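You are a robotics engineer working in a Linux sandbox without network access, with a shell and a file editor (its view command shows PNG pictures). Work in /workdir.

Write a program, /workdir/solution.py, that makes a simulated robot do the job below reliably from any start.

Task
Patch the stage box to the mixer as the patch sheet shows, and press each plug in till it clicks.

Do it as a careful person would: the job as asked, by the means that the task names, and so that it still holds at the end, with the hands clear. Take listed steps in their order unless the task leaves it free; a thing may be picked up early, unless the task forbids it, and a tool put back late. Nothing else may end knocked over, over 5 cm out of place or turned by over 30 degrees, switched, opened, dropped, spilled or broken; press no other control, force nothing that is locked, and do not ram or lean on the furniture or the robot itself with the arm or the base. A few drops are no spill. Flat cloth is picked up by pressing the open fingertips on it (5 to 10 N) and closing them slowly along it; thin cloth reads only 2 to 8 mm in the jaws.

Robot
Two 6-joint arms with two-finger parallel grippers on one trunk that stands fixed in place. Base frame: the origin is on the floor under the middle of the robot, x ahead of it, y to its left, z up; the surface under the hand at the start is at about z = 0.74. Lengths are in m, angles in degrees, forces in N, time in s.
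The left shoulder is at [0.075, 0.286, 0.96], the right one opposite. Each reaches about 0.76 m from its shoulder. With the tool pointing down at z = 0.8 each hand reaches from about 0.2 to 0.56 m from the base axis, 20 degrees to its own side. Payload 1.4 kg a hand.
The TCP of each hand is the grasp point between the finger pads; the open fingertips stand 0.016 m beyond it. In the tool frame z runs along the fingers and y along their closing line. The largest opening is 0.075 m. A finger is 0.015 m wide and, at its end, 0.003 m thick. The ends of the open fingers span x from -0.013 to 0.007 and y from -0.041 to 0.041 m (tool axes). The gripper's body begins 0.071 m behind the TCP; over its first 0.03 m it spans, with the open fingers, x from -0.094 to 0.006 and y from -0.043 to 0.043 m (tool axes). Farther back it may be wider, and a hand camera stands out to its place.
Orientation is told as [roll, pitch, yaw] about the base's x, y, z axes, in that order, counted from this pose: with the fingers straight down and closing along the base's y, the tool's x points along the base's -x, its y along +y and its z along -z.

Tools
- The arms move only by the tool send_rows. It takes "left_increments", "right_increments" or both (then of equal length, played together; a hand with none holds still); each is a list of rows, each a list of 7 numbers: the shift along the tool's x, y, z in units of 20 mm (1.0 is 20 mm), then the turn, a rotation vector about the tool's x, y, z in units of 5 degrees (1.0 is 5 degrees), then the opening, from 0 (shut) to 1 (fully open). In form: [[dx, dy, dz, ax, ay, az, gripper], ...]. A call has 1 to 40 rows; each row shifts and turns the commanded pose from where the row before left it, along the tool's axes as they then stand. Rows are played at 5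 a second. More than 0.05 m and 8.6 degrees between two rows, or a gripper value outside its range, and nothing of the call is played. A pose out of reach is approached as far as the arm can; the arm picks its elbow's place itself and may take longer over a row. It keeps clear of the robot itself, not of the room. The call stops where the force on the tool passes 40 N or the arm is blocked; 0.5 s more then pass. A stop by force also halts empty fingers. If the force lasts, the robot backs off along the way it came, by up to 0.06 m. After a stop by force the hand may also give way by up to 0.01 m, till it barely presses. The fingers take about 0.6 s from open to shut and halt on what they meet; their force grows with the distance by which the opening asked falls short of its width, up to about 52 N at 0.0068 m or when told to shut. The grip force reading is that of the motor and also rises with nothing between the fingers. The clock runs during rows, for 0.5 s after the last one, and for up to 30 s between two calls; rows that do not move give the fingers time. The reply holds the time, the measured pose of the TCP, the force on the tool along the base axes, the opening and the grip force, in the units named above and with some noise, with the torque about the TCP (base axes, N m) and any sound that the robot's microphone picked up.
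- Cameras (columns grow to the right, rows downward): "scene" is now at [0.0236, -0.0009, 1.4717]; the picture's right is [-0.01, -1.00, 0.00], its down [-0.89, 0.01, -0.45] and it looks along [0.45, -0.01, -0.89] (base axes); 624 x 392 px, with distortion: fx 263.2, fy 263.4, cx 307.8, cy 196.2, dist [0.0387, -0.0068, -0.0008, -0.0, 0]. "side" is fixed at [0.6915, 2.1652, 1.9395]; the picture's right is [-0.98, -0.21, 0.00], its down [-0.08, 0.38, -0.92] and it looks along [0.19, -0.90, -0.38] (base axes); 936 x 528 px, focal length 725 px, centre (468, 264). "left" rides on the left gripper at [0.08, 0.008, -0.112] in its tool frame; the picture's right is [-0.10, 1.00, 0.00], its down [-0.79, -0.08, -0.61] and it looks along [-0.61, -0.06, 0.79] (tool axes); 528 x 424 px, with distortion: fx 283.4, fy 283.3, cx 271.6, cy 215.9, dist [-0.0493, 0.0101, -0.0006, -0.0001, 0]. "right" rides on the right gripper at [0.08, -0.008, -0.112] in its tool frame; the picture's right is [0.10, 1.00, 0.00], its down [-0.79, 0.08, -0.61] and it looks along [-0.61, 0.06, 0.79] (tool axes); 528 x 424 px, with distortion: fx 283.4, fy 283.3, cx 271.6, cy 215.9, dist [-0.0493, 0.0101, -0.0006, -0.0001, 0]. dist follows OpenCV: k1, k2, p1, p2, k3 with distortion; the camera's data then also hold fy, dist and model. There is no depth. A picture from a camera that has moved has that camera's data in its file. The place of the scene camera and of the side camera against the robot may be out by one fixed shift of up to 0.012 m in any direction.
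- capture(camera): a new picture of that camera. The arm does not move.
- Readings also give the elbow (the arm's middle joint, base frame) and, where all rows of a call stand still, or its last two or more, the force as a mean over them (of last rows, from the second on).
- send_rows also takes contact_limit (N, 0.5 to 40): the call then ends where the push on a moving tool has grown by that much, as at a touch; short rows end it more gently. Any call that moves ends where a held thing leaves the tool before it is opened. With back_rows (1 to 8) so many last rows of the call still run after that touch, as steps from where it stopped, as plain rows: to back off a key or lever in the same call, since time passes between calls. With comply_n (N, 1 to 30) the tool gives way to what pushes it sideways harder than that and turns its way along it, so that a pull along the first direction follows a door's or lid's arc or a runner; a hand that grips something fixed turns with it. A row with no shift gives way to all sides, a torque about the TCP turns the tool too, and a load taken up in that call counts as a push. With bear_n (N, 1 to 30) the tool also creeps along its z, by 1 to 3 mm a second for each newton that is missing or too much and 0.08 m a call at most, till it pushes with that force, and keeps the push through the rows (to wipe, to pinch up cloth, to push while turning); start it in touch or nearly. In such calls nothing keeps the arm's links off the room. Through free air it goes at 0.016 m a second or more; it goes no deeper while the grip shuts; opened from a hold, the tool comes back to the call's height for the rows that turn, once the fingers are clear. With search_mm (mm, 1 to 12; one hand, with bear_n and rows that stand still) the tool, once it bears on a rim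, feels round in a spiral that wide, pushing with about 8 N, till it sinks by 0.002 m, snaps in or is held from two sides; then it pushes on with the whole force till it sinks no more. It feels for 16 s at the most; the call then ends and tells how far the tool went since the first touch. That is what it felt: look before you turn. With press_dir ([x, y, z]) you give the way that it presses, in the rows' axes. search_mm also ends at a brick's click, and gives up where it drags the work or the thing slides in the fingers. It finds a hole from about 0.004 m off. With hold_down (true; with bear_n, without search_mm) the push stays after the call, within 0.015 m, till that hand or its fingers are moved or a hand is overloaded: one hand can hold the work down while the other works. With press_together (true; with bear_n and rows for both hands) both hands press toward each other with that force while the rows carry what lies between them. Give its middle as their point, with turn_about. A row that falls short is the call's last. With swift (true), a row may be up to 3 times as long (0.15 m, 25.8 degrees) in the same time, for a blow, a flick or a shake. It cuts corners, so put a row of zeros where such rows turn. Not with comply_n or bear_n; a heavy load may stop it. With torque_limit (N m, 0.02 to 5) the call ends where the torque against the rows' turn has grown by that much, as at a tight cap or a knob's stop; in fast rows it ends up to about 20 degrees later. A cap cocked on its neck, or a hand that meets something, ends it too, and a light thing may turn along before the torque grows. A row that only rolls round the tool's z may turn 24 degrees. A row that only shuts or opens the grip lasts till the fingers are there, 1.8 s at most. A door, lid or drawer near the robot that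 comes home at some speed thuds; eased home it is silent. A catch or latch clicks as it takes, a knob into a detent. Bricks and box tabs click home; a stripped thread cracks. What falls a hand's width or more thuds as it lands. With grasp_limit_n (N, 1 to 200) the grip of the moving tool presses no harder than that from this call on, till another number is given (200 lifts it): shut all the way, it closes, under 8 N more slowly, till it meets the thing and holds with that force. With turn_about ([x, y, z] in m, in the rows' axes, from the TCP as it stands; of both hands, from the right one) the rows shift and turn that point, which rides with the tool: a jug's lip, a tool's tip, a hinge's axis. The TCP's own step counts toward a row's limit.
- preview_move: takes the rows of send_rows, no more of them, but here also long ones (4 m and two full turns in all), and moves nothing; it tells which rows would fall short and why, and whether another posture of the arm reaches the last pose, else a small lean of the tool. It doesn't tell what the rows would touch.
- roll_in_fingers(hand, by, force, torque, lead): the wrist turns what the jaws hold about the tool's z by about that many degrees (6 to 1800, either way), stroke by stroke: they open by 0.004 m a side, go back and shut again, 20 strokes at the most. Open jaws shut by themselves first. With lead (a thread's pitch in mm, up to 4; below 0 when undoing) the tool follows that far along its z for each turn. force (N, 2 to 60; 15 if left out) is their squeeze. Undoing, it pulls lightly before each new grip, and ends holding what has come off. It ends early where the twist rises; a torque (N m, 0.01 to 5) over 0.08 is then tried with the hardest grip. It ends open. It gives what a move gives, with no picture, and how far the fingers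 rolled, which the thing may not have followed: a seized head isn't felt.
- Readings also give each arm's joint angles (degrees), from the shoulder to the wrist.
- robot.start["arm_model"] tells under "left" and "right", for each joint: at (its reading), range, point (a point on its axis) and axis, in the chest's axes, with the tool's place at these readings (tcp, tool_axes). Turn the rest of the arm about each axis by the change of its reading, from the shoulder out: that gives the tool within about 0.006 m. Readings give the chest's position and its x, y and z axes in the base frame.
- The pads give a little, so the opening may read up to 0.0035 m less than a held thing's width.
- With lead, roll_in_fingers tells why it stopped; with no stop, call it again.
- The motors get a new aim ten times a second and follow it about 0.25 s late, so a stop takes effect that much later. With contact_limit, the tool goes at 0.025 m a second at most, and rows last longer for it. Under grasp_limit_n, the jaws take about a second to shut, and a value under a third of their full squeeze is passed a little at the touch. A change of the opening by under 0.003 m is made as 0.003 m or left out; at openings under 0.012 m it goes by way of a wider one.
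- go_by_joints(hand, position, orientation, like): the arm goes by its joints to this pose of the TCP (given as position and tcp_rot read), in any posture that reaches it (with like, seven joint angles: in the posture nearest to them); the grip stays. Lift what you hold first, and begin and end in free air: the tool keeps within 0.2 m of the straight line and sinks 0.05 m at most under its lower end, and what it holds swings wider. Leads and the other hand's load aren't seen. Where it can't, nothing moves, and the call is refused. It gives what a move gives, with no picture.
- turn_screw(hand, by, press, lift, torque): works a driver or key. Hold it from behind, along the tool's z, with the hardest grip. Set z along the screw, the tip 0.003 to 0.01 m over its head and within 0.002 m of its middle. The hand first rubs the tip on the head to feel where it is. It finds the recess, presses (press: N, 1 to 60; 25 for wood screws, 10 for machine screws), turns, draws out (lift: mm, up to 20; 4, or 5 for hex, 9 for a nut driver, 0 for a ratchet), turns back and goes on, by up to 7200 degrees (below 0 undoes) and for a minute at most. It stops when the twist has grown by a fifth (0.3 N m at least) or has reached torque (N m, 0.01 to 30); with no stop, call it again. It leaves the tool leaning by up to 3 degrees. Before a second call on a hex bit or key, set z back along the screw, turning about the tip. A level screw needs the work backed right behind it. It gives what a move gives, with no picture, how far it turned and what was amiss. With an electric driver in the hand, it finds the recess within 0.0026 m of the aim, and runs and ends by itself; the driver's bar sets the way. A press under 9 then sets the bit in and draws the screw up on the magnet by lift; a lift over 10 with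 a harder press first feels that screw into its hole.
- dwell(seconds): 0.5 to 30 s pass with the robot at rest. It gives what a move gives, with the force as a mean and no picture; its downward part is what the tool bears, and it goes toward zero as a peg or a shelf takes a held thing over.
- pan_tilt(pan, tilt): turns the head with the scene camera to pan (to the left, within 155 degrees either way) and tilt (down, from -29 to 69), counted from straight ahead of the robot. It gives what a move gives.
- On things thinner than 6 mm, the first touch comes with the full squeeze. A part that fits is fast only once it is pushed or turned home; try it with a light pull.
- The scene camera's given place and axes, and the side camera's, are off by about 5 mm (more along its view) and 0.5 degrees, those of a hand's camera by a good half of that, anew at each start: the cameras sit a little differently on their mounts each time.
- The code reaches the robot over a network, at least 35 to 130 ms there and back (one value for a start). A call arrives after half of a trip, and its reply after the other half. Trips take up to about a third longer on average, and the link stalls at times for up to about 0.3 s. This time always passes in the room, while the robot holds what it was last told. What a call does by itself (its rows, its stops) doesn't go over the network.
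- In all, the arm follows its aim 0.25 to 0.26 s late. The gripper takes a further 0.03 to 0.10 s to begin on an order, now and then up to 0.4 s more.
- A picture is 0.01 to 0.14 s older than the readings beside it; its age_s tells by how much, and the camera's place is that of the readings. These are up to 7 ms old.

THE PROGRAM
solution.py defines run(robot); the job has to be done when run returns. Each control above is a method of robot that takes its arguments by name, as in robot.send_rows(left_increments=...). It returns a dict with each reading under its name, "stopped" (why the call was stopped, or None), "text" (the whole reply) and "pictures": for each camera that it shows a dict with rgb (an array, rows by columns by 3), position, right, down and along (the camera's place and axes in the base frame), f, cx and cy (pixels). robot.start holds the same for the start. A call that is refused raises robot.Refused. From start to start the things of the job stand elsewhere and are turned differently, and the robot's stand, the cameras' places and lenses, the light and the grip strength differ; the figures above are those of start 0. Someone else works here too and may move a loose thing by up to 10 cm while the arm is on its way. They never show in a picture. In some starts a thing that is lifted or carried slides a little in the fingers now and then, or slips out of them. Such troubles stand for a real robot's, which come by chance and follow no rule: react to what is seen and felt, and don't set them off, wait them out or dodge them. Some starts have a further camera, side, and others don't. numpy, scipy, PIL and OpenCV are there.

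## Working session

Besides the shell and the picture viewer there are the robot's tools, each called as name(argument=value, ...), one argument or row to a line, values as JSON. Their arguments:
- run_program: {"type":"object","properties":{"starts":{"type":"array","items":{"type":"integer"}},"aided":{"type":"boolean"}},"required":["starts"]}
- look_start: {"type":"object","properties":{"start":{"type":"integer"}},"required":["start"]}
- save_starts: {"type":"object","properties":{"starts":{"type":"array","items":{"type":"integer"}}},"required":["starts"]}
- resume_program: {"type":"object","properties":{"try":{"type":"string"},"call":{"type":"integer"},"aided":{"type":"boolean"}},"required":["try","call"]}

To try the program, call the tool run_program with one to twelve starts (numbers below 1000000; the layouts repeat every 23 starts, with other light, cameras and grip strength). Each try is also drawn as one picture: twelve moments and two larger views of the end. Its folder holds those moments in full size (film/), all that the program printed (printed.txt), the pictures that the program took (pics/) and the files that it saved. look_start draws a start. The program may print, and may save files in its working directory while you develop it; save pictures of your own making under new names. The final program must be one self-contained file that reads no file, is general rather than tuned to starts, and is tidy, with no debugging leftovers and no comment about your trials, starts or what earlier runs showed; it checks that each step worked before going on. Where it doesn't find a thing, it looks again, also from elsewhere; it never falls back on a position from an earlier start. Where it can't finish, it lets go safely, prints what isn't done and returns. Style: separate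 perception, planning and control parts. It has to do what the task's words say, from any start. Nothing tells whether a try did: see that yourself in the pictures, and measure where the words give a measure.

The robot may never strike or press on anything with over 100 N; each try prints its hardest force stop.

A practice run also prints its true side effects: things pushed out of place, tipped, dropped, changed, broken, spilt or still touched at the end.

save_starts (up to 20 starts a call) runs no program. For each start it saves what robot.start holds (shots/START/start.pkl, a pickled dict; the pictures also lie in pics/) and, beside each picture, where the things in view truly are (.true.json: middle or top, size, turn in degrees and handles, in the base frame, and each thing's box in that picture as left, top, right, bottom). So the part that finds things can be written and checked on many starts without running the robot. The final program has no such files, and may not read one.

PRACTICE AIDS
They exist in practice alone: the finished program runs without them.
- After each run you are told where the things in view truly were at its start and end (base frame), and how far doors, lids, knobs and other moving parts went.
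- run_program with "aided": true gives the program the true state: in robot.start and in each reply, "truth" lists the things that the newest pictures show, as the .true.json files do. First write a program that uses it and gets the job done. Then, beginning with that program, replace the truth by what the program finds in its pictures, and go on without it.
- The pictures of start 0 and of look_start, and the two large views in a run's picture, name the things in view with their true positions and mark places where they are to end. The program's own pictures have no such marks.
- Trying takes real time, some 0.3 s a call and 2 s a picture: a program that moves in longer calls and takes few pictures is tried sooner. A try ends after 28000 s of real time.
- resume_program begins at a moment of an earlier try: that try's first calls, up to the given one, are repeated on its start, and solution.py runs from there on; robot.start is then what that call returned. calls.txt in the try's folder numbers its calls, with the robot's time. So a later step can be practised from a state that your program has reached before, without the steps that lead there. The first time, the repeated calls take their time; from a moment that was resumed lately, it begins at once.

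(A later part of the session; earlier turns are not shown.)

```bash
cd /workdir && sed -n 1,135p runs/040_start94/log.txt | cut -c1-330
```

```text
> calibrate () call0 t0 cpu0
 add_sight pic1 left mixer s0.99 [412.  -22.7 793.9] NEW PLACE
 add_sight pic1 left stage box s0.99 [514.8 -22.5 797.6] NEW PLACE
 add_sight pic2 left mixer s0.98 [398.6 -17.7 792.4] 
 add_sight pic2 left stage box s0.99 [501.6 -17.  792.4] 
 add_sight pic3 left stage box s1.00 [498.4 -16.2 794.4] 
 add_sight pic4 left mixer s0.99 [394.4 -15.  791.6] 
 add_sight pic4 left stage box s1.00 [497.4 -15.7 791.1] 
 add_sight pic5 left mixer s0.98 [394.  -16.1 793.4] 
 add_sight pic5 left stage box s0.99 [497.4 -16.5 793.3] 
 add_sight pic6 right mixer s1.00 [404.7  -9.  792.2] 
 add_sight pic6 right stage box s0.99 [507.5 -12.4 790.4] 
 add_sight pic7 right mixer s0.99 [401.3  -7.3 791. ] 
 add_sight pic7 right stage box s0.98 [504.8  -5.4 789.9] 
 add_sight pic8 right mixer s1.00 [402.2  -6.9 793.7] 
 add_sight pic8 right stage box s0.99 [505.1  -3.9 794.2] 
 add_sight pic9 right mixer s1.00 [403.6  -6.8 791.9] 
 add_sight pic9 right stage box s0.99 [506.3  -4.2 792.1] 
 add_sight pic10 right mixer s0.93 [402.9  -6.6 792.9] 
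 add_sight pic10 right stage box s0.99 [506.   -4.1 792.9] 
> read_sheet () call51 t70 cpu11
read_sheet [('orange female plug', 5), ('orange male plug', 4), ('green female plug', 4), ('green male plug', 1), ('yellow female plug', 2), ('yellow male plug', 5), ('blue female plug', 1), ('blue male plug', 0), ('red female plug', 0), ('red male plug', 2)]
> survey () call63 t100 cpu12
  found yellow female fr0.32 s0.98 n58 sc4.0 st1 [223.6 431.9 747.9] [ 1.  -0.1  0. ]
  found blue female fr0.30 s0.99 n83 sc4.0 st1 [304.5 230.3 748.4] [ 1.  0. -0.]
  found blue male fr0.67 s0.99 n80 sc4.0 st1 [306.7 180.9 748.6] [ 1.  0. -0.]
 scan pic15 yf[245 429 748] bm[329 182 748] bf[326 231 748]
  found green male fr0.64 s0.97 n77 sc3.9 st1 [ 370.4 -248.5  749.4] [ 0.9 -0.4 -0. ]
  found green female fr0.23 s0.98 n56 sc3.7 st1 [ 397.1 -208.6  748.4] [ 0.9 -0.5 -0. ]
  found red male fr0.68 s0.98 n79 sc3.9 st1 [ 313.7 -408.6  750.2] [ 1.   0.2 -0. ]
  found red female fr0.29 s1.00 n92 sc3.9 st1 [ 301.8 -359.8  749.6] [ 1.   0.2 -0. ]
 scan pic16 gf[ 416 -220  748] gm[ 390 -258  749] rm[ 335 -404  750] rf[ 323 -355  749]
  found orange male fr0.61 s0.97 n79 sc3.9 st1 [207.6 213.8 748.5] [ 1.  -0.3 -0. ]
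  found orange female fr0.28 s1.00 n92 sc3.8 st1 [221.3 262.  747.9] [ 1.  -0.3 -0. ]
  found yellow female fr0.16 s1.00 n92 sc4.0 st1 [226.  431.2 750.4] [ 1.  -0.1 -0. ]
  found yellow male fr0.55 s1.00 n81 sc3.9 st1 [220.3 380.9 751. ] [ 1.  -0.1 -0. ]
 scan pic17 om[229 208 748] of[242 256 748] yf[248 429 750] ym[242 379 750]
> pick green female plug call72 t117 cpu17
 > locate green female plug call72 t117 cpu17
   found green female fr0.19 s0.93 n85 sc4.0 st1 [ 397.  -208.4  749.4] [ 0.9 -0.5 -0. ]
   found green male fr0.54 s0.97 n79 sc4.0 st1 [ 370.7 -248.5  748. ] [ 0.9 -0.4  0. ]
  scan pic18 gf[ 416 -220  749] gm[ 390 -258  748]
  pic18 mixer share 0.99 n83/84 [-4.3 -1.2 -2.9 -0.2  0.4  0.3]
  pic18 stage box share 0.98 n89/91 [-4.7 -1.4 -2.9 -0.7  0.7  0.1]
 picks ['2.1 right N8 b114 f1 o38', '2.3 right N8 b102 f1 o38']
 pic19 right fit green female share 0.91 n80 sc3.5 fr0.25 st1 [-1.8  2.7  0.3  0.6 -0.8 -0.3] 
 settle [ 1.2 -0.5  0.7  0.2 -0.  -0. ]
 pic20 right fit green female share 0.87 n74 sc2.9 fr0.27 st1 [ 0.3 -1.2  0.3  0.1  0.   0. ] 
 settle [ 1.  -0.5  0.7  0.2 -0.2  0.1]
 pic21 right fit green female share 0.99 n57 sc1.6 fr0.17 st1 [ 0.4  0.5  1.2 -0.2 -0.2  1.2] 
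 study_grasp right N7 b114 f-0 w18.1
> hand_over green female plug call87 t142 cpu25
 next_hand_over R36 b45 f-30 at [ 324. -150.  877.] gap 6
 pic22 right fit green female share 0.92 n55 sc1.7 fr0.18 st1 [0.4 0.1 0.9 0.4 0.2 0.1] 
 study_grasp right N6 b114 f-0 w18.1
 pic23 left fit green female share 0.82 n47 sc4.0 frnan st1 [-0.4  0.4 -0.  -0.9 -2.8 -1.9] 
 settle [-0.5  0.9  0.3 -0.2  0.2 -0.3]
 pic24 left fit green female share 0.95 n52 sc4.0 frnan st1 [ 1.  -0.9 -1.3 -0.   0.5  1.8] 
 settle [-0.3 -1.2 -1.   0.  -0.   0.2]
 pic25 left fit green female share 0.96 n76 sc3.4 fr0.24 st1 [-0.9 -0.3 -1.1  0.2  0.9  0.6] 
 study_grasp left R38 b46 f-31 w18.1
> insert green female plug call116 t176 cpu26
 follow lag [-1.7  3.7 -8.1] F [-1.1  3.4 -3.3]
 pic26 left fit green female share 0.91 n71 sc2.6 fr0.23 st1 [ 0.  -0.3 -0.1  0.1  0.4 -0.7] 
 study_grasp left R38 b46 f-30 w18.1
 > try_socket green female plug call127 t190 cpu26
  pic27 left fit green female share 0.96 n64 sc3.4 fr0.27 st1 [-0.6  0.4 -0.3  1.1  1.7  0.2] 
  study_grasp left R38 b48 f-30 w18.1
  pic27 stage box share 0.95 n114/119 [ 0.   1.3  1.2 -0.1  0.2  0.5]
  sight_socket tip [-2.4 -1.8 17.2] tilt [ 1.1  1.7 -0.2] F [ 5.  -5.9 -2.2]
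  settle [ 0.1  0.2 -0.4  0.   0.1 -0. ]
  pic28 left fit green female share 0.95 n65 sc3.4 fr0.26 st1 [ 0.1 -0.1 -0.2  0.4  0.5 -0.2] 
  study_grasp left R38 b49 f-30 w18.1
  pic28 stage box share 0.89 n118/132 [ 0.6  1.2  0.3 -0.3 -0.2  0.5]
  sight_socket tip [-0.6  0.7  8.6] tilt [ 0.6  1.  -0. ] F [ 4.3 -3.7 -1.3]
  settle [-1.4  0.3 -0.5  0.  -0.1 -0.3]
  pic29 left fit green female share 0.96 n65 sc3.3 fr0.26 st1 [ 0.1 -0.1 -0.2  0.5  0.5  0.1] 
  study_grasp left R39 b50 f-30 w18.1
  pic29 stage box share 0.90 n130/144 [ 0.   1.6  0.  -0.2 -0.1  0.5]
  sight_socket tip [ 1.1 -0.2  3.5] tilt [0.1 0.5 0.3] F [ 0.6 -0.2  0.2]
  press 3N [ 1.3 -1.4  9.9 -0.3 -0.3 -0.1]
  pic30 left fit green female share 0.97 n65 sc3.3 fr0.23 st1 [ 0.2 -0.1 -0.1  0.4  0.4  0.4] 
  study_grasp left R39 b50 f-31 w18.1
  pic30 stage box share 0.92 n135/147 [-1.2  0.7 -1.4 -0.1  0.2  0.4]
  sight_socket tip [ 2.9 -0.3  0.3] tilt [ 0.  -0.1  0.5] F [-1.3  1.6  1.6]
  press 8N [-0.3 -1.4  8.  -0.1 -0.1 -0.2]
  pic31 left fit green female share 0.97 n65 sc3.3 fr0.24 st1 [ 0.1 -0.1 -0.  -0.  -0.  -0. ] 
  study_grasp left R39 b50 f-31 w18.1
  pic31 stage box share 0.42 n64/152 [ 0.8  0.5 -3.4  0.1  2.  -1.3]
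  pic31 stage box share 0.42 n63/152 [ 0.6  0.  -2.9  0.   2.5 -1.5]
  sight_socket tip [ 1.3 -0.4 -1.5] tilt [ 0.2 -0.   0.3] F [ 0.5 -2.2  6.6]
  > drive_home green female plug call142 t201 cpu27
   press 10N [-1.  -1.1  6.2  0.1 -0.1 -0.4]
   press 14N [-2.9 -0.6  3.8  0.3  0.3 -0.6]
   #145 left {} t205 F [-2.   1.8 18.8] w 0.0181   []
   press 18N [-4.7 -0.6  1.9  0.5  0.7 -0.9]
   #146 left {} t207 F [-1.1  0.  22.5] w 0.0181   []
   press 22N [-7.8  0.6 -2.   0.9  1.3 -0.9]
   #147 left {} t208 F [-4.2  4.   0.9] w 0.0181 STOP stopped in row 4 (left hand): the arm was blocked; the commanded pose is now the measured one ['stopped in row 4 (left hand): the arm was blocked; the commanded pose is now the measured one']
   press 26N [ 3.8 -8.4 17.1 -1.5 -2.5 -0.8]
   #148 left {} t212 F [ 0.4 -0.8  0.5] w 0.0184 STOP stopped in row 17 (left hand): the force on the tool passed its limit at 123 N (the readings are from after the stop); the commanded pose is now the measured one ['stopped in row 17 (left hand): the force on the tool passed its limit at 123 N (the readings are from after the 
   press 30N [-33.5  17.6 -24.6   5.4   5.7  -2.2]
   press 0N [-3.8 -1.2 -0.9  0.3  0.3 -0.6]
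   pic32 left fit green female share 0.10 n6 sc-0.1 fr1.13 st1 [ 0.4 -0.1  0.4  0.4  1.3 20.6] BAD
   pic32 left fit green female share 0.16 n12 sc-0.1 fr1.09 st1 [-11.5   7.9   0.7   5.8   7.8  16.7] BAD
   study_grasp left R39 b50 f-31 w18.4
   pic32 stage box share 0.92 n146/158 [ 0.1  1.3 -0.1 -0.2 -0.1  0.4]
   sight_socket tip [ -3.6  -0.8 -12. ] tilt [ 0.7  0.7 -0.1] F [-1.3  0.1  0.2]
   press 10N [-23.3  13.8 -31.    3.9   5.2  -0.5]
   press 0N [ -8.8   3.7 -13.2   1.3   1.7  -0.1]
   pic33 left fit green female share 0.24 n14 sc0.7 fr0.39 st1 [  1.3   2.3   1.3  -3.9  -3.5 -36.5] BAD
   pic33 left fit green female share 0.24 n14 sc0.7 fr0.38 st1 [  0.7   2.9   1.9  -4.3  -5.2 -37.5] BAD
   study_grasp left R39 b50 f-31 w18.4
   pic33 stage box share 0.92 n155/168 [-0.3  0.2  0.4 -0.2 -0.2  0.3]
   sight_socket tip [ -8.3   5.  -24.8] tilt [1.3 1.8 0.1] F [-3.   2.6 -0.9]
  press 0N [-7.   3.  -2.7  1.   1.2 -0.2]
  follow lag [ -3.9   3.1 -11.9] F [-0.1 -0.2 -1. ]
 > try_socket green female plug call157 t222 cpu28
  pic34 left fit green female share 0.10 n6 sc-0.5 fr1.59 st1 [-0.1  0.1  2.1  0.4  0.2 22.8] BAD
  pic34 left fit green female share 0.09 n5 sc-0.5 fr1.60 st1 [-0.4  0.   2.7 -1.1 -0.9 19.3] BAD
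  study_grasp left R39 b50 f-31 w18.4
  pic34 stage box share 0.93 n145/156 [ 0.6  1.5  0.7 -0.2 -0.1  0.5]
  sight_socket tip [-5.6  4.6 -2.4] tilt [1.6 1.8 0.3] F [-0.1 -0.2 -1. ]
  settle [ 0.7 -0.1  0.4  0.1 -0.1  0. ]
  pic35 left fit green female share 0.14 n7 sc-0.4 fr1.69 st1 [ 0.8  0.4  0.6 -0.1  1.3 26.5] BAD
  pic35 left fit green female share 0.10 n6 sc-0.8 fr1.70 st1 [ 4.1 -2.   1.4 -3.1 -4.4 15.8] BAD
  study_grasp left R39 b50 f-31 w18.4
  pic35 stage box share 0.92 n127/137 [ 0.2  0.9  0.4 -0.2 -0.1  0.4]
  sight_socket tip [0.7 0.9 7.8] tilt [ 0.  -0.1  0.1] F [-4.1  4.3 -1.3]
  settle [ 0.1  0.6  0.6  0.1 -0.  -0. ]
  pic36 left fit green female share 0.10 n5 sc-0.2 fr1.65 st1 [ 0.8  0.5  0.3  0.3  2.1 27.3] BAD
  pic36 left fit green female share 0.11 n8 sc-0.5 fr1.69 st1 [-13.3   7.6   1.1   9.3  16.6   7.2] BAD
  study_grasp left R39 b50 f-31 w18.4
  pic36 stage box share 0.93 n136/147 [-0.1  0.7 -0.2 -0.2 -0.1  0.5]
  sight_socket tip [0.9 0.4 2.3] tilt [-0.1  0.   0. ] F [-1.6  0.2 -0.4]
```

```bash
cd /workdir && cat src/70_control.py src/60_space.py
```

```text
# ======================================================================================================================
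# Control
# ======================================================================================================================

ROW_UNITS = np.r_[[20 * MM] * 3, [5 * DEG] * 3]
JOINT_FRICTION = np.array([0.16, 0.3, 0.14, 0.18, 0.22, 0.16]) * DEG
PLUG_WIDTHS = (15 * MM, 22 * MM)


class Arms:
    """Moves the arms and takes their pictures. Joints and poses are the true ones, as far as the calibration knows.

    The robot takes steps from its last commanded pose, so that pose (the aim) is kept track of. Each joint's aim leads
    its goal by what friction will hold it back. A lag is the shift and the turn by which a tool was last held off its way.
    """

    def __init__(self, robot, calibration):
        self.robot, self.calibration, self.reading = robot, calibration, robot.start
        self.aims = {hand: self._read_pose(hand) for hand in HANDS}
        self.leads = {hand: np.zeros(6) for hand in HANDS}
        self.grips = {hand: FULL_OPENING for hand in HANDS}
        self.lags = {hand: np.zeros((2, 3)) for hand in HANDS}
        self.clicked = self.popped = False

    def _read_pose(self, hand):
        return frame(tool_rotation(*self.reading[f"{hand}_tcp_rot"]), self.reading[f"{hand}_position"])

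    def _read_joints(self, hand):
        return solve_joints(hand, self._read_pose(hand))[0]

    def joints(self, hand):
        return self.calibration.true_joints(hand, self._read_joints(hand))

    def tool(self, hand):
        return forward(hand, self.joints(hand))

    def opening(self, hand):
        return max(self.reading[f"{hand}_gripper_width"], 0.0)

    def force(self, hand):
        return np.array(self.reading[f"{hand}_contact_force"])

    def holds_plug(self, hand):
        return self.grips[hand] == 0 and PLUG_WIDTHS[0] < self.opening(hand) < PLUG_WIDTHS[1]

    def heard(self, *sounds):
        lines = [line for line in self.reading["text"].splitlines() if line.startswith("heard")]
        return any(sound in line for line in lines for sound in sounds)

    def overview(self):
        return Picture(self.robot.capture(camera="scene")["pictures"]["scene"])

    def picture(self, hand):
        """A picture by a hand, with the camera, the grippers and the panels where the calibration puts them."""
        picture, other = Picture(self.robot.capture(camera=hand)["pictures"][hand]), OTHER[hand]
        picture.hand, picture.read = hand, solve_joints(hand, picture.pose @ inverse(CAMERA_MOUNT[hand]))[0]
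        picture.tool = forward(hand, self.calibration.true_joints(hand, picture.read))
        picture.pose, picture.panels = picture.tool @ self.calibration.mount(hand), self.calibration.panels()
        picture.grippers = [(hand, picture.tool, self.opening(hand)), (other, self.tool(other), self.opening(other))]
        return picture

    def _send(self, hand, aims, **options):
        """Leads the aim through some poses and rests on the last. Returns whether the call ran to its end."""
        poses = [self.aims[hand]]
        for aim in aims:
            distance, angle = separation(poses[-1], aim)
            poses += list(straight_path(poses[-1], aim, 1 + int(max(distance / 0.048, angle / (8.3 * DEG)))))
        steps = step_between(np.array(poses), np.array(poses[1:] + poses[-1:]))
        rows = [[*map(float, step / ROW_UNITS), self.grips[hand] / FULL_OPENING] for step in steps]
        try:
            self.reading = self.robot.send_rows(**{f"{hand}_increments": rows}, **options)
        except self.robot.Refused as refusal:
            raise Trouble(f"the {hand} arm refused a move: {refusal}") from refusal
        self.aims[hand], self.popped = poses[-1], self.popped or self.heard("pop")
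        self.clicked = self.heard("snap", "click") or self.clicked and not self.heard("pop")
        if self.reading["stopped"]:
            self._take_up_aim(hand)
        return not self.reading["stopped"]

    def _take_up_aim(self, hand):
        self.aims[hand] = forward(hand, self._read_joints(hand) + self.leads[hand])

    def grip(self, hand, opening):
        """Sets the fingers; 0 shuts them with their full force."""
        if opening != self.grips[hand]:
            self.grips[hand] = opening
            self._send(hand, [self.aims[hand]] * 2)

    def relax(self, hand):
        """Makes the pose at which the arm stands its aim, so that it no longer pulls or pushes."""
        with suppress(self.robot.Refused):
            self.reading = self.robot.go_by_joints(hand=hand, position=self.reading[f"{hand}_position"],
                                                   orientation=self.reading[f"{hand}_tcp_rot"],
                                                   like=self.reading[f"{hand}_joint angles"])
        self._take_up_aim(hand)

    def follow(self, hand, path, pace=1.0, stride=30, leeway=15 * MM, **options):
        """Goes along closely spaced joint angles, checking after each stride of rows while a plug is held or they run low.
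        Returns whether the arm got to their end; where it is held back by more than the leeway, it gives way."""
        read = np.vstack([self._read_joints(hand), self.calibration.read_joints(hand, path)])
        distance, angle = separation(*(forward(hand, part) for part in (read[:-1], read[1:])))
        progress = np.r_[0, np.cumsum(np.maximum(distance / 0.032, angle / (6 * DEG)))] / pace
        marks = np.linspace(0, progress[-1], int(progress[-1]) + 2)
        read = np.stack([np.interp(marks, progress, column) for column in read.T], 1)
        made_up = np.zeros((2, 3))
        while len(read) > 1:
            wary = (stride == 1 or any(map(self.holds_plug, HANDS))) | (forward(hand, read[1:])[:, 2, 3] < self.calibration.table() + 0.2)
            rows = min(np.searchsorted(np.cumsum(wary), stride) + 1, 30)
            part, read, aims = read[:rows + 1], read[rows:], [self.aims[hand]]
            for before, joints in zip(part, part[1:]):
                self.leads[hand] = np.clip(self.leads[hand] + 3 * (joints - before), -JOINT_FRICTION, JOINT_FRICTION)
                aims.append(forward(hand, joints + self.leads[hand]))
            if not self._send(hand, aims[1:], **options):
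                return False
            goal = forward(hand, part[-1])
            miss = step_between(goal, self._read_pose(hand))
            self.lags[hand] = made_up + miss.reshape(2, 3) @ goal[:3, :3].T
            if np.linalg.norm(self.lags[hand][0]) > leeway:
                self._send(hand, aims[-2:-5:-1])
                self.relax(hand)
                return False
            self.aims[hand] = aims[-1] @ step_pose(0.35 * miss)
            made_up += 0.35 * (self.lags[hand] - made_up)
        return True

    def travel(self, hand, corners, stride):
        """Goes through joint angles; with a plug in the hand slowly, as its cord may catch. Returns whether it got there."""
        corners = [self.joints(hand), *corners]
        path = np.vstack([joint_line(a, b, DEG) for a, b in zip(corners, corners[1:])])
        return self.follow(hand, path, 0.7 if self.holds_plug(hand) else 1, stride, 18 * MM)

    def move(self, hand, goal, pace=0.5, **options):
        """Takes the tool straight to a pose, or as far as it reaches. Returns whether it got there."""
        path, margins = solve_joints(hand, straight_path(self.tool(hand), goal, 20))
        reached = np.cumprod(margins > min(0, margins[0] - 0.2 * DEG)).astype(bool)
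        return reached.any() and self.follow(hand, path[reached], pace, **options) and reached.all()

    def settle(self, hand, goal, tolerance, point=np.zeros(3), way=Z, tries=5):
        """Goes to a pose and corrects till a point of the tool is that near its place across the given way."""
        for _ in range(tries):
            if not self.move(hand, goal):
                raise Trouble(f"the {hand} hand did not get to its place")
            miss = apply(inverse(goal) @ self.tool(hand), point) - point
            if np.linalg.norm(np.cross(miss, way)) < tolerance and abs(miss @ way) < 2 * tolerance:
                break

    def push(self, hand, aim):
        """Leads the aim to joint angles, as read, that the arm is not expected to get to."""
        self.leads[hand] = np.zeros(6)
        aims = forward(hand, joint_line(solve_joints(hand, self.aims[hand])[0], aim, 1.5 * DEG))
        self._send(hand, aims[::-1 - len(aims) // 30][::-1])
# ======================================================================================================================
# Planning: free space and routes
# ======================================================================================================================

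ROBOT_BODY = [Solid(box_corners((-0.3, 0.166), (-0.5, 0.5), (0.78, 0.862))),
              Solid(box_corners((-0.3, 0.12), (-0.42, 0.42), (0.86, 1.02))),
              Solid(box_corners((-0.3, 0.07), (-0.1, 0.1), (0.5, 1.6)))]
KNOBS = box_corners((-52 * MM, -77 * MM, -107 * MM, -122 * MM, -137 * MM), SOCKET_Y, (-1 * MM,))
PLUG_SPINE = np.linspace(-5 * MM, TAIL - 5 * MM, 6)[:, None] * Z
GRIPPER_HOOKS = np.array([(0, 0, 0), (0.09, 0, -0.11), (-0.09, 0, -0.08)])
CORD_LENGTH, CORD_BEND = 0.42, 0.1
HELD_OPENING = 19 * MM
JOINT_STIFFNESS = np.array([80, 80, 80, 10, 10, 10])
PARKING = {hand: solve_joints(hand, frame(tool_rotation(0, -10, 0), (0.27, 0.4 * SIDE[hand], 1.02)))[0] for hand in HANDS}

# The point to which a held plug's cord leads, and how far from there the plug's tail may be taken.
Leash = namedtuple("Leash", "point length")


def ramp(value, good, bad):
    """0 at a good value and better, 1 at a bad one, and growing as a square."""
    return np.maximum((value - good) / (bad - good), 0) ** 2


@lru_cache(maxsize=None)
def gripper_points(hand, millimetres):
    return np.vstack([solid.points for solid in gripper_solids(hand, millimetres)])


class Posture:
    """An arm at many joint angles (n x 6): points on its gripper, and balls that stand for its links and its load."""

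    def __init__(self, hand, joints, opening, grasp=None):
        self.hand, self.joints, self.opening = hand, np.atleast_2d(joints), opening
        self.tool, links = arm_links(hand, self.joints)
        self.points = apply(self.tool, gripper_points(hand, round(opening / MM)))
        _, elbow, root, end, wrist = np.moveaxis(links, 1, 0)
        self.balls = np.stack([elbow, wrist] + [root + share * (end - root) for share in np.linspace(0, 1, 7)], 1)
        self.radii = np.array([0.045, 0.042] + [0.04] * 7)
        self.load = self.balls[:, :0] if grasp is None else apply(self.tool @ inverse(grasp), PLUG_SPINE)
        self.balls = np.concatenate([self.balls, self.load], 1)
        self.radii = np.r_[self.radii, [PLUG_RADIUS] * self.load.shape[1]]

    def gap_to_points(self, points, radii=0.0):
        return (gripper_gap(self.hand, self.opening, apply(inverse(self.tool), points)) - radii).min(-1)

    def gap_to_arm(self, other):
        apart = np.linalg.norm(self.balls[:, :, None] - other.balls[:, None], axis=-1) - self.radii[:, None] - other.radii
        gaps = [apart.min((1, 2))]
        near = np.linalg.norm(self.tool[:, :3, 3] - other.tool[:, :3, 3], axis=-1).min() < 0.42
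        for a, b in ((self, other), (other, self)):
            gaps += [a.gap_to_points(b.balls, b.radii)] + ([a.gap_to_points(b.points)] if near else [])
        return np.min(np.broadcast_arrays(*gaps), 0)


class Room:
    """What stands in the arms' way: the table, the panels, the sheet, the plugs that are in and the robot's trunk."""

    def __init__(self, calibration):
        self.calibration = calibration
        self.sheet = Solid(box_corners((0.56, 0.9), (-0.4, 0.3), (0.7, 1.08)))
        self.seated = []

    def keep_off_sheet(self, pose=None):
        """Takes the sheet for a tent at a pose, or for one that fills the space behind the stage box."""
        if pose is None:
            wedge = [(x + 0.3 * z, y, z) for x in (0.075, 0.3) for y in (-0.3, 0.3) for z in (-0.05, 0.28)]
            self.sheet = Solid(apply(self.calibration.panel("stage box"), wedge))
        else:
            face = apply(pose, box_corners(SHEET_X, SHEET_Y, [5 * MM]))
            self.sheet = Solid(np.vstack([face, face + 0.3 * X]))

    def admits_panel(self, pose):
        """Whether a panel at a pose would stand flat on the table, clear of the sheet."""
        rise = pose[2, 3] - PANEL_HEIGHT - self.calibration.table()
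        return abs(rise) < 0.01 and pose[2, 2] > np.cos(4 * DEG) and self.sheet.gap(pose[:3, 3]) > 0.015

    def gap(self, posture):
        """The arm's distance from everything but the table. The robot keeps off its own body by its joints as read."""
        as_read = forward(posture.hand, self.calibration.read_joints(posture.hand, posture.joints))
        solids = [(posture.tool @ inverse(as_read), solid) for solid in ROBOT_BODY] + [(np.eye(4), self.sheet)]
        solids += [(pose, PANEL_SOLIDS[name]) for name, pose in self.calibration.panels().items()]
        gaps = []
        for pose, solid in solids:
            gaps.append(solid.gap(apply(inverse(pose), posture.points)).min(1))
            gaps.append((solid.gap(apply(inverse(pose), posture.balls)) - posture.radii).min(1))
        bumps = [apply(plug.socket(self.calibration), PLUG_SPINE) for plug in self.seated]
        bumps += [apply(self.calibration.panel("mixer"), KNOBS)] if "mixer" in self.calibration.place_of else []
        if bumps:
            bumps = np.vstack(bumps)
            gaps.append(posture.gap_to_points(bumps, PLUG_RADIUS))
            gaps.append((np.linalg.norm(posture.balls[:, :, None] - bumps, axis=-1).min(2) - posture.radii).min(1) - PLUG_RADIUS)
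        return np.min(gaps, 0)

    def gap_to_cords(self, points):
        """Roughly how far points are from the cords that rise from seated plugs and arch between them."""
        cords = [np.full(3, np.inf)]
        for plug in self.seated:
            start, end = (apply(end.socket(self.calibration), TAIL * Z) for end in (plug, plug.partner))
            shares = (0, 0.15, 0.3, 0.45) if plug.partner in self.seated else (0,)
            cords += [start] + [start + 0.04 * Z + share * (end - start) for share in shares]
        return np.linalg.norm(points[..., None, :] - cords, axis=-1).min(-1)

    def gap_to_panels(self, points):
        gaps = [PANEL_SOLIDS[name].gap(apply(inverse(pose), points)) for name, pose in self.calibration.panels().items()]
        return np.min(gaps, 0, initial=np.inf)

    def ground(self, points):
        """The height of what lies under points."""
        table = self.calibration.table()
        return table + PANEL_HEIGHT * (self.gap_to_panels(points * (1, 1, 0) + (table + 0.02) * Z) < 0)

    def height(self, posture, tips=True):
        """The arm's height over the table, with or without its fingertips."""
        counted = tips | (gripper_points(posture.hand, round(posture.opening / MM))[:, 2] < -20 * MM)
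        lowest = np.minimum(posture.points[:, counted, 2].min(1), (posture.balls[..., 2] - posture.radii).min(1))
        return lowest - self.calibration.table()

    def depth_in_arches(self, tools):
        """How deep a gripper at each of some poses is in the space that the cord of a patched lead can reach."""
        points, depth = apply(tools, GRIPPER_HOOKS), 0.0
        for plug in self.seated:
            if plug.kind == "male" and plug.partner in self.seated:
                way = sum(np.linalg.norm(points - apply(end.socket(self.calibration), TAIL * Z), axis=-1) for end in (plug, plug.partner))
                depth = np.maximum(depth, (CORD_LENGTH - 0.02 - way.min(1)) / 2)
        return depth

    def depth_in_cords(self, posture):
        """How deep the gripper is in the space in which cords lie and arch."""
        depth, points = 0.05 - self.height(posture), np.concatenate([posture.points, posture.load], 1)
        for plug in self.seated:
            offset = points - plug.socket(self.calibration)[:3, 3]
            depth = np.maximum(depth, np.minimum(0.145 - offset[..., 2], 0.14 - np.hypot(offset[..., 0], offset[..., 1])).max(1))
        return np.maximum(depth, 0.3 * self.depth_in_arches(posture.tool))

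    def pushing_aim(self, hand, pose, point, force):
        """The aim, in joints as read, at which the soft arm stands at a pose and pushes with a force through a point of
        its tool; and how far that aim keeps from the robot's body, into which the robot would not follow it."""
        joints = self.calibration.read_joints(hand, solve_joints(hand, pose)[0])
        points = apply(forward(hand, joints + 1e-5 * np.eye(7, 6, -1)), point)
        aim = np.clip(joints + (points[1:] - points[0]) @ force / 1e-5 / JOINT_STIFFNESS, JOINT_LOW, JOINT_HIGH)
        gripper = Posture(hand, aim, HELD_OPENING).points
        return aim, min(solid.gap(gripper).min() for solid in ROBOT_BODY)


def joint_line(a, b, step):
    count = max(1, int(np.ceil(np.abs((b - a) * (1.5, 1.5, 1.5, 1, 1, 1)).max() / step)))
    return a + np.arange(1, count + 1)[:, None] / count * (b - a)


def plan_route(room, hand, start, goal, opening, other, grasp=None, leash=None):
    """Joint angles to pass through on the way to the goal, clear of the room and of the other arm's posture."""
    def measures(joints):
        posture = Posture(hand, joints, opening, grasp)
        gap = np.minimum(np.minimum(room.gap(posture), room.height(posture)), posture.gap_to_arm(other))
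        overreach = np.zeros(len(gap))
        if leash is not None:
            tails = apply(posture.tool @ inverse(grasp), TAIL * Z)
            overreach = np.maximum(np.linalg.norm(tails - leash.point, axis=-1) - leash.length + 0.01, 0)
        return gap, room.depth_in_cords(posture), overreach

    def raised(pose, height):
        """The pose lifted to a height, and pointed outward as far as the arm needs to get there."""
        across = unit(np.cross(pose[:3, 3] - arm_base(hand), Z))
        poses = frame(turn_about(across, np.arange(0, 50, 8) * DEG) @ pose[:3, :3], pose[:3, 3] + max(height - pose[2, 3], 0.02) * Z)
        return poses[np.argmax(solve_joints(hand, poses)[1] > 5 * DEG)]

    end_gaps, _, end_overreach = measures(np.array([start, goal]))
    first, last = forward(hand, start), forward(hand, goal)
    middle, table = forward(hand, (start + goal) / 2), room.calibration.table()
    drawn_back = first @ shift(z=-0.06), last @ shift(z=-0.06)
    options = [[], drawn_back[:1], drawn_back[1:]]
    for height in table + np.array([0.15, 0.22, 0.29]):
        options += [[raised(first, height)], [raised(last, height)], [raised(middle, height)],
                    [raised(first, height), raised(last, height)]]
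    random, plain = np.random.default_rng(0), len(options)
    for poses in [[middle], [first, last], drawn_back[:1], drawn_back, [first], [first, middle, last]] * 20:
        options.append([frame(position=random.normal((0, 0.03 * SIDE[hand], 0.05), 0.05)) @ pose
                        @ frame(turn(random.normal(0, 0.2, 3))) for pose in poses])
    best, least = None, np.inf
    for number, vias in enumerate(options):
        if number >= plain and least < np.inf and not best[1]:
            break
        joints, margins = solve_joints(hand, np.array(vias).reshape(-1, 4, 4))
        corners = [start, *joints, goal]
        length = np.linalg.norm(np.diff(corners, axis=0), axis=1).sum()
        if (margins < 3 * DEG).any() or length > least:
            continue
        path = np.vstack([joint_line(a, b, 5 * DEG) for a, b in zip(corners, corners[1:])])
        gap, depth, overreach = measures(path)
        tools = forward(hand, path)
        allowed = np.min([max(end_gap, -5 * MM) + 0.15 * separation(end, tools)[0] - 2 * MM
                          for end, end_gap in zip((first, last), end_gaps)] + [np.full(len(path), 0.025)], 0)
        stretch = max(overreach.max() - end_overreach.max(), 0)
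        crowding = np.maximum(allowed - gap, 0).max()
        sideways = np.linalg.norm(np.diff(np.vstack([first[:2, 3], tools[:, :2, 3]]), axis=0), axis=1)
        cost = length + depth @ (1.5 + 400 * sideways) + 60 * stretch + 200 * crowding
        if (gap > np.minimum(allowed, 6 * MM)).all() and cost < least:
            best, least = (corners[1:], crowding > 5 * MM or stretch > 0.02), cost
    if best is None:
        raise Trouble(f"no free way for the {hand} arm")
    return best[0]


def plan_giving_way(room, hand, tool, lag, other, random):
    """Joint angles at which a hand is turned far the way that a cord has pulled it, so that the cord can slide off."""
    wish = 0.02 * unit(lag[0]), 55 * DEG * unit(unit(lag[1]) + random.normal(0, 0.3, 3))
    changes = random.normal(0, 1, (2, 500, 3)) * random.uniform(0, 1, (500, 1))
    poses = frame(turn(wish[1] + 0.5 * changes[1]) @ tool[:3, :3], tool[:3, 3] + wish[0] + 0.03 * changes[0])
    joints, margins = solve_joints(hand, poses)
    posture = Posture(hand, joints, LEAVING_OPENING)
    gap = np.minimum(np.minimum(room.gap(posture), room.height(posture)), posture.gap_to_arm(other))
    return joints[np.argmin(np.linalg.norm(changes, axis=(0, 2)) + 9 * ramp(gap, 0.015, 0.005) + 9 * ramp(margins, 8 * DEG, 3 * DEG))]


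GAZE = unit(np.array([-0.33, 0, 0.94]))


def camera_views(hand, target, distance, rotations):
    """Tool poses, one for each rotation, that show a point above the fingers in the hand's picture."""
    return frame(rotations, target - rotations @ CAMERA_MOUNT[hand][:3, 3] - distance * (rotations @ GAZE))


def plan_view(room, hand, target, distance, rotation, other):
    """Joint angles for a look at a point, as near as may be to the wished distance and tool rotation."""
    random, count = np.random.default_rng(0), 1200
    turns = random.normal(0, 1, (count, 3)) * np.linspace(0, 0.5, count)[:, None]
    swings, farther = random.uniform((-2, 0), (2, 1), (count, 2)).T * (np.arange(count) % [[2], [3]] > 0)
    rotations = turn_about(Z, swings) @ rotation @ turn(turns)
    tools = camera_views(hand, target, (distance + 0.12 * farther ** 2)[:, None], rotations)
    joints, margins = solve_joints(hand, tools)
    costs = (np.linalg.norm(rotations @ GAZE - rotation @ GAZE, axis=1) + 0.3 * separation(frame(rotation), tools)[1]
             + 0.6 * farther ** 2 + ramp(margins, 15 * DEG, 4 * DEG))
    costs += behind_panels(room.calibration.panels(), apply(tools, CAMERA_MOUNT[hand][:3, 3]), target, 5 * MM)
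    best, least = None, np.inf
    for batch in np.array_split([k for k in np.argsort(costs) if margins[k] > 6 * DEG], 8):
        if len(batch) and costs[batch[0]] < least:
            posture = Posture(hand, joints[batch], FULL_OPENING)
            gap = np.minimum(np.minimum(room.gap(posture), room.height(posture)), posture.gap_to_arm(other))
            totals = np.where(gap > 0.02, costs[batch] + 15 * room.depth_in_cords(posture), np.inf)
            if totals.min() < least:
                best, least = joints[batch[totals.argmin()]], totals.min()
    if best is None:
        raise Trouble(f"the {hand} hand cannot look there")
    return best
```

```bash
cd /workdir && sed -n 1,400p src/80_job.py
```

```text
# ======================================================================================================================
# The job
# ======================================================================================================================

CALIBRATION_VIEWS = [(0.26, (0, -5, 0)), (0.21, (-20, -30, -25)), (0.22, (15, 10, -70)), (0.22, (-15, 5, 35)),
                     (0.2, (10, -40, 10))]
INSPECTION_VIEWS = [(hand, orientation) for orientation in ((0, -25, -50), (0, -22, -15), (0, -12, -80)) for hand in HANDS]
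END_ON, STEEP = 22 * DEG, 0.62
SOCKET_TRIES = [(0, None), (0, 14 * MM * Y), (1.5 * MM, -14 * MM * Y), (-1.5 * MM, 17 * MM * X), (3 * MM, -18 * MM * X),
                (-3 * MM, None)]


def odds_near(points, hint, spread):
    return (1 + (np.linalg.norm((points - hint)[:, :2], axis=1) / spread) ** 2) ** -2.0


class Plug:
    """One end of a lead: its socket, its last known pose, the odds of its stripe being on each side of that pose, and
    the lines of sight along which it has been found."""

    def __init__(self, colour, kind, socket_name):
        self.colour, self.kind, self.panel = colour, kind, PANEL_OF[kind]
        self.index = SOCKET_NAMES[self.panel].index(socket_name)
        self.pose, self.odds, self.partner = None, np.ones(len(SIDES)), None
        self.sight_lines, self.seen_twice = [], False
        self.setbacks, self.hold_ups, self.failed_grasps, self.failed_meetings = 0, 0, [], []

    def __str__(self):
        return f"{self.colour} {self.kind} plug"

    def socket(self, calibration):
        return socket_pose(calibration.panel(self.panel), self.index)

    def middle(self):
        return apply(self.pose, 22 * MM * Z)

    def mismatch(self, fit):
        """Below 0 where a fit of the lead's colour looks like this end rather than the other."""
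        looks = np.nan_to_num(fit.front - SILVER) * (10 if self.kind == "female" else -10)
        near = self.pose is not None and np.linalg.norm(fit.pose[:3, 3] - self.pose[:3, 3]) < 0.015
        return max(looks, -1.5) - 0.7 * near + 2 * (1 - fit.share)

    def note(self, fit, picture, afresh=False):
        """Takes in a fit, rolled to where the stripe most likely is after all that has been seen of it."""
        odds = stripe_evidence(picture, fit, self.colour)
        if not afresh:
            odds *= np.roll(self.odds, round(step_between(fit.pose, unrolled(fit.pose, self.pose))[5] / SIDES[1]))
        best = (np.exp(3 * np.cos(SIDES - SIDES[:, None])) @ odds).argmax()
        if fit.with_stripe and np.cos(SIDES[best]) > 0.8:
            best = 0
        self.pose, self.odds = fit.pose @ frame(turn(SIDES[best] * Z)), np.maximum(np.roll(odds, -best) / odds.max(), 0.002)

    def note_find(self, fit, picture, table):
        """Takes in a fit from a search. Unless the plug lies on the table, one picture tells its distance poorly."""
        self.note(fit, picture, afresh=True)
        band = apply(fit.pose, AT_BAND[:3, 3])
        line = band, unit(band - picture.pose[:3, 3])
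        change = crossing_shift(*line, self.sight_lines)
        self.sight_lines, self.seen_twice = self.sight_lines[-3:] + [line], change is not None
        if self.seen_twice and np.abs(apply(fit.pose, PLUG_SPINE)[:, 2] - table - PLUG_RADIUS).max() > 7 * MM:
            self.pose = frame(position=change) @ self.pose


class Job:
    """Carries out the patch, one plug after the other."""

    def __init__(self, robot):
        self.calibration = Calibration()
        self.arms = Arms(robot, self.calibration)
        self.room = Room(self.calibration)
        self.plugs, self.random = [], np.random.default_rng(0)
        self.hand = self.held = self.held_in_sight = self.leash = self.picked_at = None
        self.panel_fits, self.checked_panels = [], set()

    # ---- getting about

    def posture(self, hand):
        return Posture(hand, self.arms.joints(hand), self.arms.opening(hand), self.held if hand == self.hand else None)

    def travel(self, hand, joints, opening=None, stride=3):
        """Goes to joint angles by a free way; the fingers are set first. An empty hand works free of a cord that has
        hooked on."""
        if np.abs(joints - self.arms.joints(hand)).max() < 1.5 * DEG and opening is None:
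            return
        if opening is not None:
            self.arms.grip(hand, opening)
        for _ in range(6):
            if self.arms.travel(hand, self.route(hand, joints), stride):
                return
            if hand == self.hand:
                break
            self.give_way(hand)
            stride = 1
        raise HeldUp(hand)

    def route(self, hand, joints):
        load = (self.held, self.leash) if hand == self.hand else ()
        return plan_route(self.room, hand, self.arms.joints(hand), joints, self.arms.opening(hand), self.posture(OTHER[hand]), *load)

    def give_way(self, hand):
        joints = plan_giving_way(self.room, hand, self.arms.tool(hand), self.arms.lags[hand], self.posture(OTHER[hand]), self.random)
        with suppress(Trouble):
            self.arms.travel(hand, self.route(hand, joints), 1)

    def travel_to(self, hand, pose, opening=None):
        joints, margin = solve_joints(hand, pose)
        if margin < 0.5 * DEG:
            raise Trouble(f"the {hand} hand cannot reach its place")
        self.travel(hand, joints, opening)

    def park(self, hand):
        self.travel(hand, PARKING[hand])

    def view(self, hand, target, distance, orientation, opening=None):
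        """A picture of a point, with the tool about at an orientation that is given as for the left hand."""
        self.park(OTHER[hand])
        rotation = tool_rotation(*np.multiply(orientation, (SIDE[hand], 1, SIDE[hand])))
        self.travel(hand, plan_view(self.room, hand, np.asarray(target), distance, rotation, self.posture(OTHER[hand])), opening)
        return self.arms.picture(hand)

    def look_down(self, target, distance, wobble=0.0, slant=0.0):
        """A picture from above, by the nearer hand or by the one that holds a plug."""
        hand = self.hand or HANDS[int(target[1] < self.mixer_row()[1] / 2)]
        out = target - arm_base(hand)
        orientation = (0, 8 - slant, SIDE[hand] * np.arctan2(out[1], out[0]) / DEG) + self.random.normal(0, wobble, 3) * (1, 1, 2)
        return self.view(hand, target, distance, orientation, None if self.hand else FULL_OPENING)

    def places(self):
        """Points on the table and on the panels at which a plug might lie."""
        points = box_corners(np.arange(0.17, 0.7, 0.02), np.arange(-0.75, 0.75, 0.04), [0])
        points[:, 2] = self.room.ground(points) + PLUG_RADIUS
        return points[(self.room.sheet.gap(points) > 0) & (self.room.gap_to_panels(points) > 0.5 * PLUG_RADIUS)]

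    def sweep(self, points, odds, count, wobble=0.0):
        """Yields pictures that cover more and more of some points, the likeliest first. What lies by a panel is easily
        overlooked."""
        nearness = np.exp(-((points[:, None] - points) ** 2 @ (1, 1, 4)) / 0.07 ** 2)
        plainness = np.where(self.room.gap_to_panels(points) > 0.05, 0.98, 0.75)
        for _ in range(count):
            aim = (nearness @ odds).argmax()
            odds = odds * (1 - 0.6 * nearness[aim])
            try:
                picture = self.look_down(points[aim], 0.3, wobble)
            except Trouble:
                continue
            yield picture
            eye = picture.pose[:3, 3]
            seen = [picture.shows(points + 0.03 * way) for way in (X, -X, Y, -Y)] + [
                unit(eye - points)[:, 2] > STEEP, ~behind_panels(picture.panels, eye, points, 5 * MM), ~picture.under_cords(points)]
            odds = odds * (1 - plainness * np.all(seen, 0))

    # ---- the panels

    def mixer_row(self):
        """The middle of the mixer's sockets, as far as it is known yet."""
        for name, behind in zip(PANELS, (0, 0.12)):
            if name in self.calibration.place_of:
                return apply(self.calibration.panel(name), -behind * X)
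        return np.array([0.4, -0.05, NOMINAL_TABLE + PANEL_HEIGHT])

    def note_panel(self, picture, name, fit, leeway):
        """Takes in a panel's fit. If that is off by more than the leeway, the panel has been moved."""
        moved = name not in self.calibration.place_of or separation(self.calibration.panel(name), fit.pose)[0] > leeway
        self.calibration.add_sight(picture.hand, picture.read, picture.pose, name, fit, moved)

    def sight_panels(self, picture, leeway):
        """Looks for the panels anywhere in a picture."""
        fits = {name: find_panel(picture, name, self.calibration.table() + PANEL_HEIGHT) for name in PANELS}
        for name in filter(fits.get, PANELS):
            self.note_panel(picture, name, fits[name], leeway)
        if any(fits.values()):
            self.calibration.solve()

    def calibrate(self):
        """Shows the panels to each hand's camera from several sides."""
        for hand in HANDS:
            pictures = []
            for distance, orientation in CALIBRATION_VIEWS * 3:
                lost = len(pictures) > 0 and len(self.calibration.sights[hand]) < len(pictures)
                target = self.mixer_row() + (0.02, 0.02 * SIDE[hand], 0) + lost * self.random.uniform(-1, 1, 3) * (0.06, 0.15, 0)
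                try:
                    pictures.append(self.view(hand, target, distance + 0.05 * lost, orientation, FULL_OPENING))
                except Trouble:
                    continue
                self.sight_panels(pictures[-1], 0.045 if len(self.calibration.sights[hand]) < 5 else 0.02)
                if len(self.calibration.place_of) == len(PANELS):
                    self.room.keep_off_sheet()
                    if len(pictures) >= len(CALIBRATION_VIEWS) and len(self.calibration.sights[hand]) >= 6:
                        break
            else:
                raise Trouble(f"the {hand} hand's camera does not find the mixer and the stage box")
            self.calibration.mount_fits[hand] = fit_mount(hand, pictures)
            self.calibration.solve()

    def find_panel_again(self, name):
        """Looks ever farther round for a panel that may have been moved."""
        for wobble in (0, 8, 12, 16, 20, 20):
            target = apply(self.calibration.panel(name), -0.02 * X) + self.random.normal(0, wobble, 3) * (2 * MM, 6 * MM, 0)
            with suppress(Trouble):
                picture = self.look_down(target, 0.25 + 2 * MM * wobble, wobble)
                fit = find_panel(picture, name, self.calibration.table() + PANEL_HEIGHT, 48 * DEG)
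                if fit and self.room.admits_panel(fit.pose):
                    self.note_panel(picture, name, fit, 3 * MM)
                    self.calibration.solve()
                    return self.checked_panels.add(name)

    def panels_in_place(self, picture):
        """Checks the panels that a picture shows enough of, and looks for any that is not where it was."""
        for name in PANELS:
            fit = fit_panel(picture, name, self.calibration.panel(name), 5 * MM, 2 * DEG)
            steep = unit(picture.pose[:3, 3] - fit.pose[:3, 3])[2] > 0.5
            if steep and fit.expected > 60 and (fit.share < 0.35 or separation(self.calibration.panel(name), fit.pose)[0] > 0.012):
                self.find_panel_again(name)

    # ---- the sheet

    def read_sheet(self):
        """Looks at the sheet till each of its cells has read the same twice, and lists the plugs that it calls for."""
        readings = {(row, column): [] for row in range(len(ROW_X)) for column in COLUMN_Y}
        target, sheet = apply(self.calibration.panel("stage box"), (0.2, 0, 0.07)), None
        for number in range(16):
            wobble = self.random.normal(0, min(number / 3, 1), 3)
            try:
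                picture = self.view(HANDS[(number + 1) % 2], target + wobble * (0, 0.03 if sheet is not None else 0.1, 0.02),
                                    0.38, (0, -46, 0) + 6 * wobble, FULL_OPENING)
            except Trouble:
                continue
            pose = find_sheet(picture, self.calibration.table())
            if pose is None:
                continue
            sheet = pose
            self.room.keep_off_sheet(sheet)
            for cell, texts in readings.items():
                texts += filter(None, [read_cell(picture, sheet, *cell)])
            unsure = unsure_cells(readings)
            if not unsure:
                break
            target = apply(sheet, np.mean([(ROW_X[row], 0.6 * COLUMN_Y[column], 0) for row, column in unsure], 0))
        else:
            raise Trouble("the patch sheet cannot be read")
        for row in range(len(ROW_X)):
            ends = [Plug(readings[row, "lead"][-1], kind, readings[row, PANEL_OF[kind]][-1]) for kind in KINDS]
            ends[0].partner, ends[1].partner = ends[::-1]
            self.plugs += ends

    # ---- finding plugs

    def loose_plugs(self):
        return [plug for plug in self.plugs if plug not in self.room.seated]

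    def scan(self, picture, colours, near=None):
        """Notes the loose plugs of some colours that a picture shows (within 0.15 of a point), and returns them."""
        found, table = [], self.calibration.table()

        def worth_trying(spot):
            return (-picture.rays([spot])[0, 2] > STEEP and all(picture.off_ray(spot, band) > 0.015 for band in seated)
                    and (near is None or picture.off_ray(spot, near) < 0.15))

        for colour in colours:
            seated = [apply(plug.socket(self.calibration), AT_BAND[:3, 3]) for plug in self.room.seated if plug.colour == colour]
            ends = [plug for plug in self.loose_plugs() if plug.colour == colour]
            least_score = 2.3 if any(end.setbacks for end in ends) else 2.8
            fits = find_plugs(picture, colour, None if ends[1:] else ends[0].kind, table, worth_trying, least_score) if ends else []
            fits = [fit for fit in fits if all(separation(fit.pose, plug.socket(self.calibration))[0] > 0.015 for plug in self.room.seated)]
            for plug, fit in sorted(((plug, fit) for plug in ends for fit in fits), key=lambda pair: pair[0].mismatch(pair[1])):
                if plug not in found and fit in fits and (plug.mismatch(fit) < 0 or len(ends) == 1):
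                    plug.note_find(fit, picture, table)
                    found.append(plug)
                    fits.remove(fit)
        return found

    def survey(self):
        points, beside_mixer = self.places(), apply(self.calibration.panel("mixer"), [(-0.07, y, 0) for y in (-0.29, 0.26, 0.4)])
        for picture in self.sweep(points, np.max([odds_near(points, hint, 0.15) for hint in beside_mixer], 0), 8):
            self.scan(picture, {plug.colour for plug in self.plugs if plug.pose is None})
            if all(plug.pose is not None for plug in self.plugs):
                break

    def look_closely(self, plug):
        """Looks where a plug is thought to lie, and at what lies round it. Returns whether it is there."""
        target = plug.middle()
        target[2] = min(target[2], self.room.ground(target) + 0.03)
        try:
            picture = self.look_down(target, 0.22, min(6 * plug.setbacks, 15), 35 * (abs(plug.pose[2, 2]) > 0.8))
        except Trouble:
            return False
        found = self.scan(picture, HUES, target)
        if plug not in found:
            fit = fit_plug(picture, plug.colour, plug.kind, plug.pose, springs(0.012, 10 * DEG, AT_BAND))
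            if fit.good() and fit.count > 30 and fit.score > 2:
                plug.note_find(fit, picture, self.calibration.table())
                found.append(plug)
        self.panels_in_place(picture)
        return plug in found and np.linalg.norm(plug.middle() - target) < 0.06

    def look_into_sockets(self, plugs):
        """Looks at plugs of one panel from side after side, till each is surely home in its socket. Returns how far above
        home each that is there stands."""
        name, sights, unsure = plugs[0].panel, {}, plugs
        for hand, orientation in INSPECTION_VIEWS:
            target = np.mean([apply(plug.socket(self.calibration), 0.015 * Z) for plug in unsure], 0)
            try:
                picture = self.view(hand, target, 0.22, orientation, FULL_OPENING)
            except Trouble:
                continue
            panel = fit_panel(picture, name, self.calibration.panel(name), 5 * MM, 0.7 * DEG)
            if panel.share < 0.4:
                self.find_panel_again(name)
                continue
            for plug in unsure:
                sight = sight_in_socket(picture, plug.colour, plug.kind, socket_pose(panel.pose, plug.index))
                if sight is not None:
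                    sights.setdefault(plug, []).append(sight)
                    plug.pose = home_pose(plug.socket(self.calibration), plug.kind) @ stance_in_socket(sights[plug])[0]
            unsure = [plug for plug in unsure if plug not in sights or not surely_home(sights[plug])]
            if not unsure:
                break
        return {plug: stance_in_socket(sights[plug])[0][2, 3] for plug in sights}

    def locate(self, plug):
        """Ends with the plug's pose known from a close look, or else from two looks from farther off."""
        if plug.pose is not None and separation(plug.pose, plug.socket(self.calibration))[0] < 0.04:
            height = self.look_into_sockets([plug]).get(plug, np.inf)
            self.room.seated += [plug] * int(height < RAISED)
            if height < np.inf:
                return
        for _ in range(2):
            before = plug.pose
            if before is not None and self.look_closely(plug):
                return
            if plug.pose is before:
                break
        points, hints = self.places(), [end.middle() for end in (plug, plug.partner) if end.pose is not None] + [self.mixer_row()]
        odds = odds_near(points, hints[0], 0.1) + 0.02 + 0.15 * (np.abs(self.room.gap_to_panels(points - 0.02 * Z) - 0.03) < 0.03)
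        if plug.partner in self.room.seated:
            odds *= np.clip((CORD_LENGTH + 0.08 - np.linalg.norm(points - plug.partner.middle(), axis=1)) / 0.2, 0, 1)
        looked_in_vain = False
        for picture in self.sweep(points, odds, 10, min(5 * plug.setbacks, 12)):
            if plug in self.scan(picture, [plug.colour]):
                if looked_in_vain and plug.seen_twice or self.look_closely(plug):
                    return
                looked_in_vain = True
        raise Trouble(f"the {plug} is nowhere to be seen")

    def refit(self, plug, picture, shifts, turns, about=AT_BAND, at_socket=False):
        """Follows a plug into a new picture; returns its pose with the roll it had, or None if it is not seen. At its
        socket its nose need not show, but its stripe has to while it is put in. Once in, the key keeps it from rolling."""
        before, keyed = plug.pose, stands_in(plug.pose, plug.socket(self.calibration)) and not at_socket
        if abs(unit(picture.pose[:3, 3] - plug.middle()) @ before[:3, 2]) > np.cos(END_ON):
            return before
        fit = fit_plug(picture, plug.colour, plug.kind, before, springs(shifts, turns, about), not (at_socket or keyed))
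        if not fit.good() or at_socket and not fit.with_stripe:
            return None
        if keyed:
            plug.pose = unrolled(fit.pose, before)
        else:
            plug.note(fit, picture)
        return unrolled(fit.pose, before)

    # ---- handling a plug

    def trailed(self, plug, point):
        """Where a plug's tail will be once the other end of its cord has been taken to a point."""
        tail = apply(plug.pose, TAIL * Z)
        slack = np.sqrt(max((CORD_LENGTH - 0.06) ** 2 - (point[2] - tail[2]) ** 2, 0.01))
        way = (point - tail) * (1, 1, 0)
        return tail + unit(way) * max(np.linalg.norm(way) - slack, 0)

    def planner(self, plug):
        partner, socket = plug.partner, plug.socket(self.calibration)
        if partner in self.room.seated:
            point, spare = apply(partner.socket(self.calibration), TAIL * Z), 0.09 + 0.015 * min(plug.setbacks, 4)
        else:
            point, spare = self.trailed(plug if partner.pose is None else partner, apply(socket, (TAIL + 0.03) * Z)), 0.05
        self.leash = Leash(point, CORD_LENGTH - spare)
        return GraspPlanner(self.room, socket, self.leash, plug.setbacks, plug.failed_meetings)

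    def neighbours(self, *plugs):
        others = [other for other in self.loose_plugs() if other not in plugs and other.pose is not None]
        return np.array([apply(other.pose, PLUG_SPINE) for other in others]).reshape(-1, 3)

    def in_hand(self):
        """The held plug's pose."""
        return self.arms.tool(self.hand) @ inverse(self.held)

    def check_grip(self, plug):
        if not self.arms.holds_plug(self.hand):
            raise Trouble(f"the {plug} is not in the {self.hand} hand")

    def study_grasp(self, plug, at_socket=False):
        """Sees how the plug sits in the hand that holds it, and returns the picture. Behind a cord it is not taken to
        have slipped far."""
        self.check_grip(plug)
        picture = self.arms.picture(self.hand)
        plug.pose = picture.tool @ inverse(self.held)
        across = unit(self.held[:3, 1] * (1, 1, 0))
        pinch = frame(np.c_[np.cross(across, Z), across, Z], self.held[2, 3] * Z)
        hidden = at_socket and picture.under_cords(apply(plug.pose, PLUG_SPINE[1:]), plug.colour).any()
        for give in (0.8,) if hidden else (2.5, 7):
            seen = self.refit(plug, picture, (give * MM, MM, give * MM), (2 * DEG, 2.4 * give * DEG, 10 * DEG), pinch, at_socket)
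```

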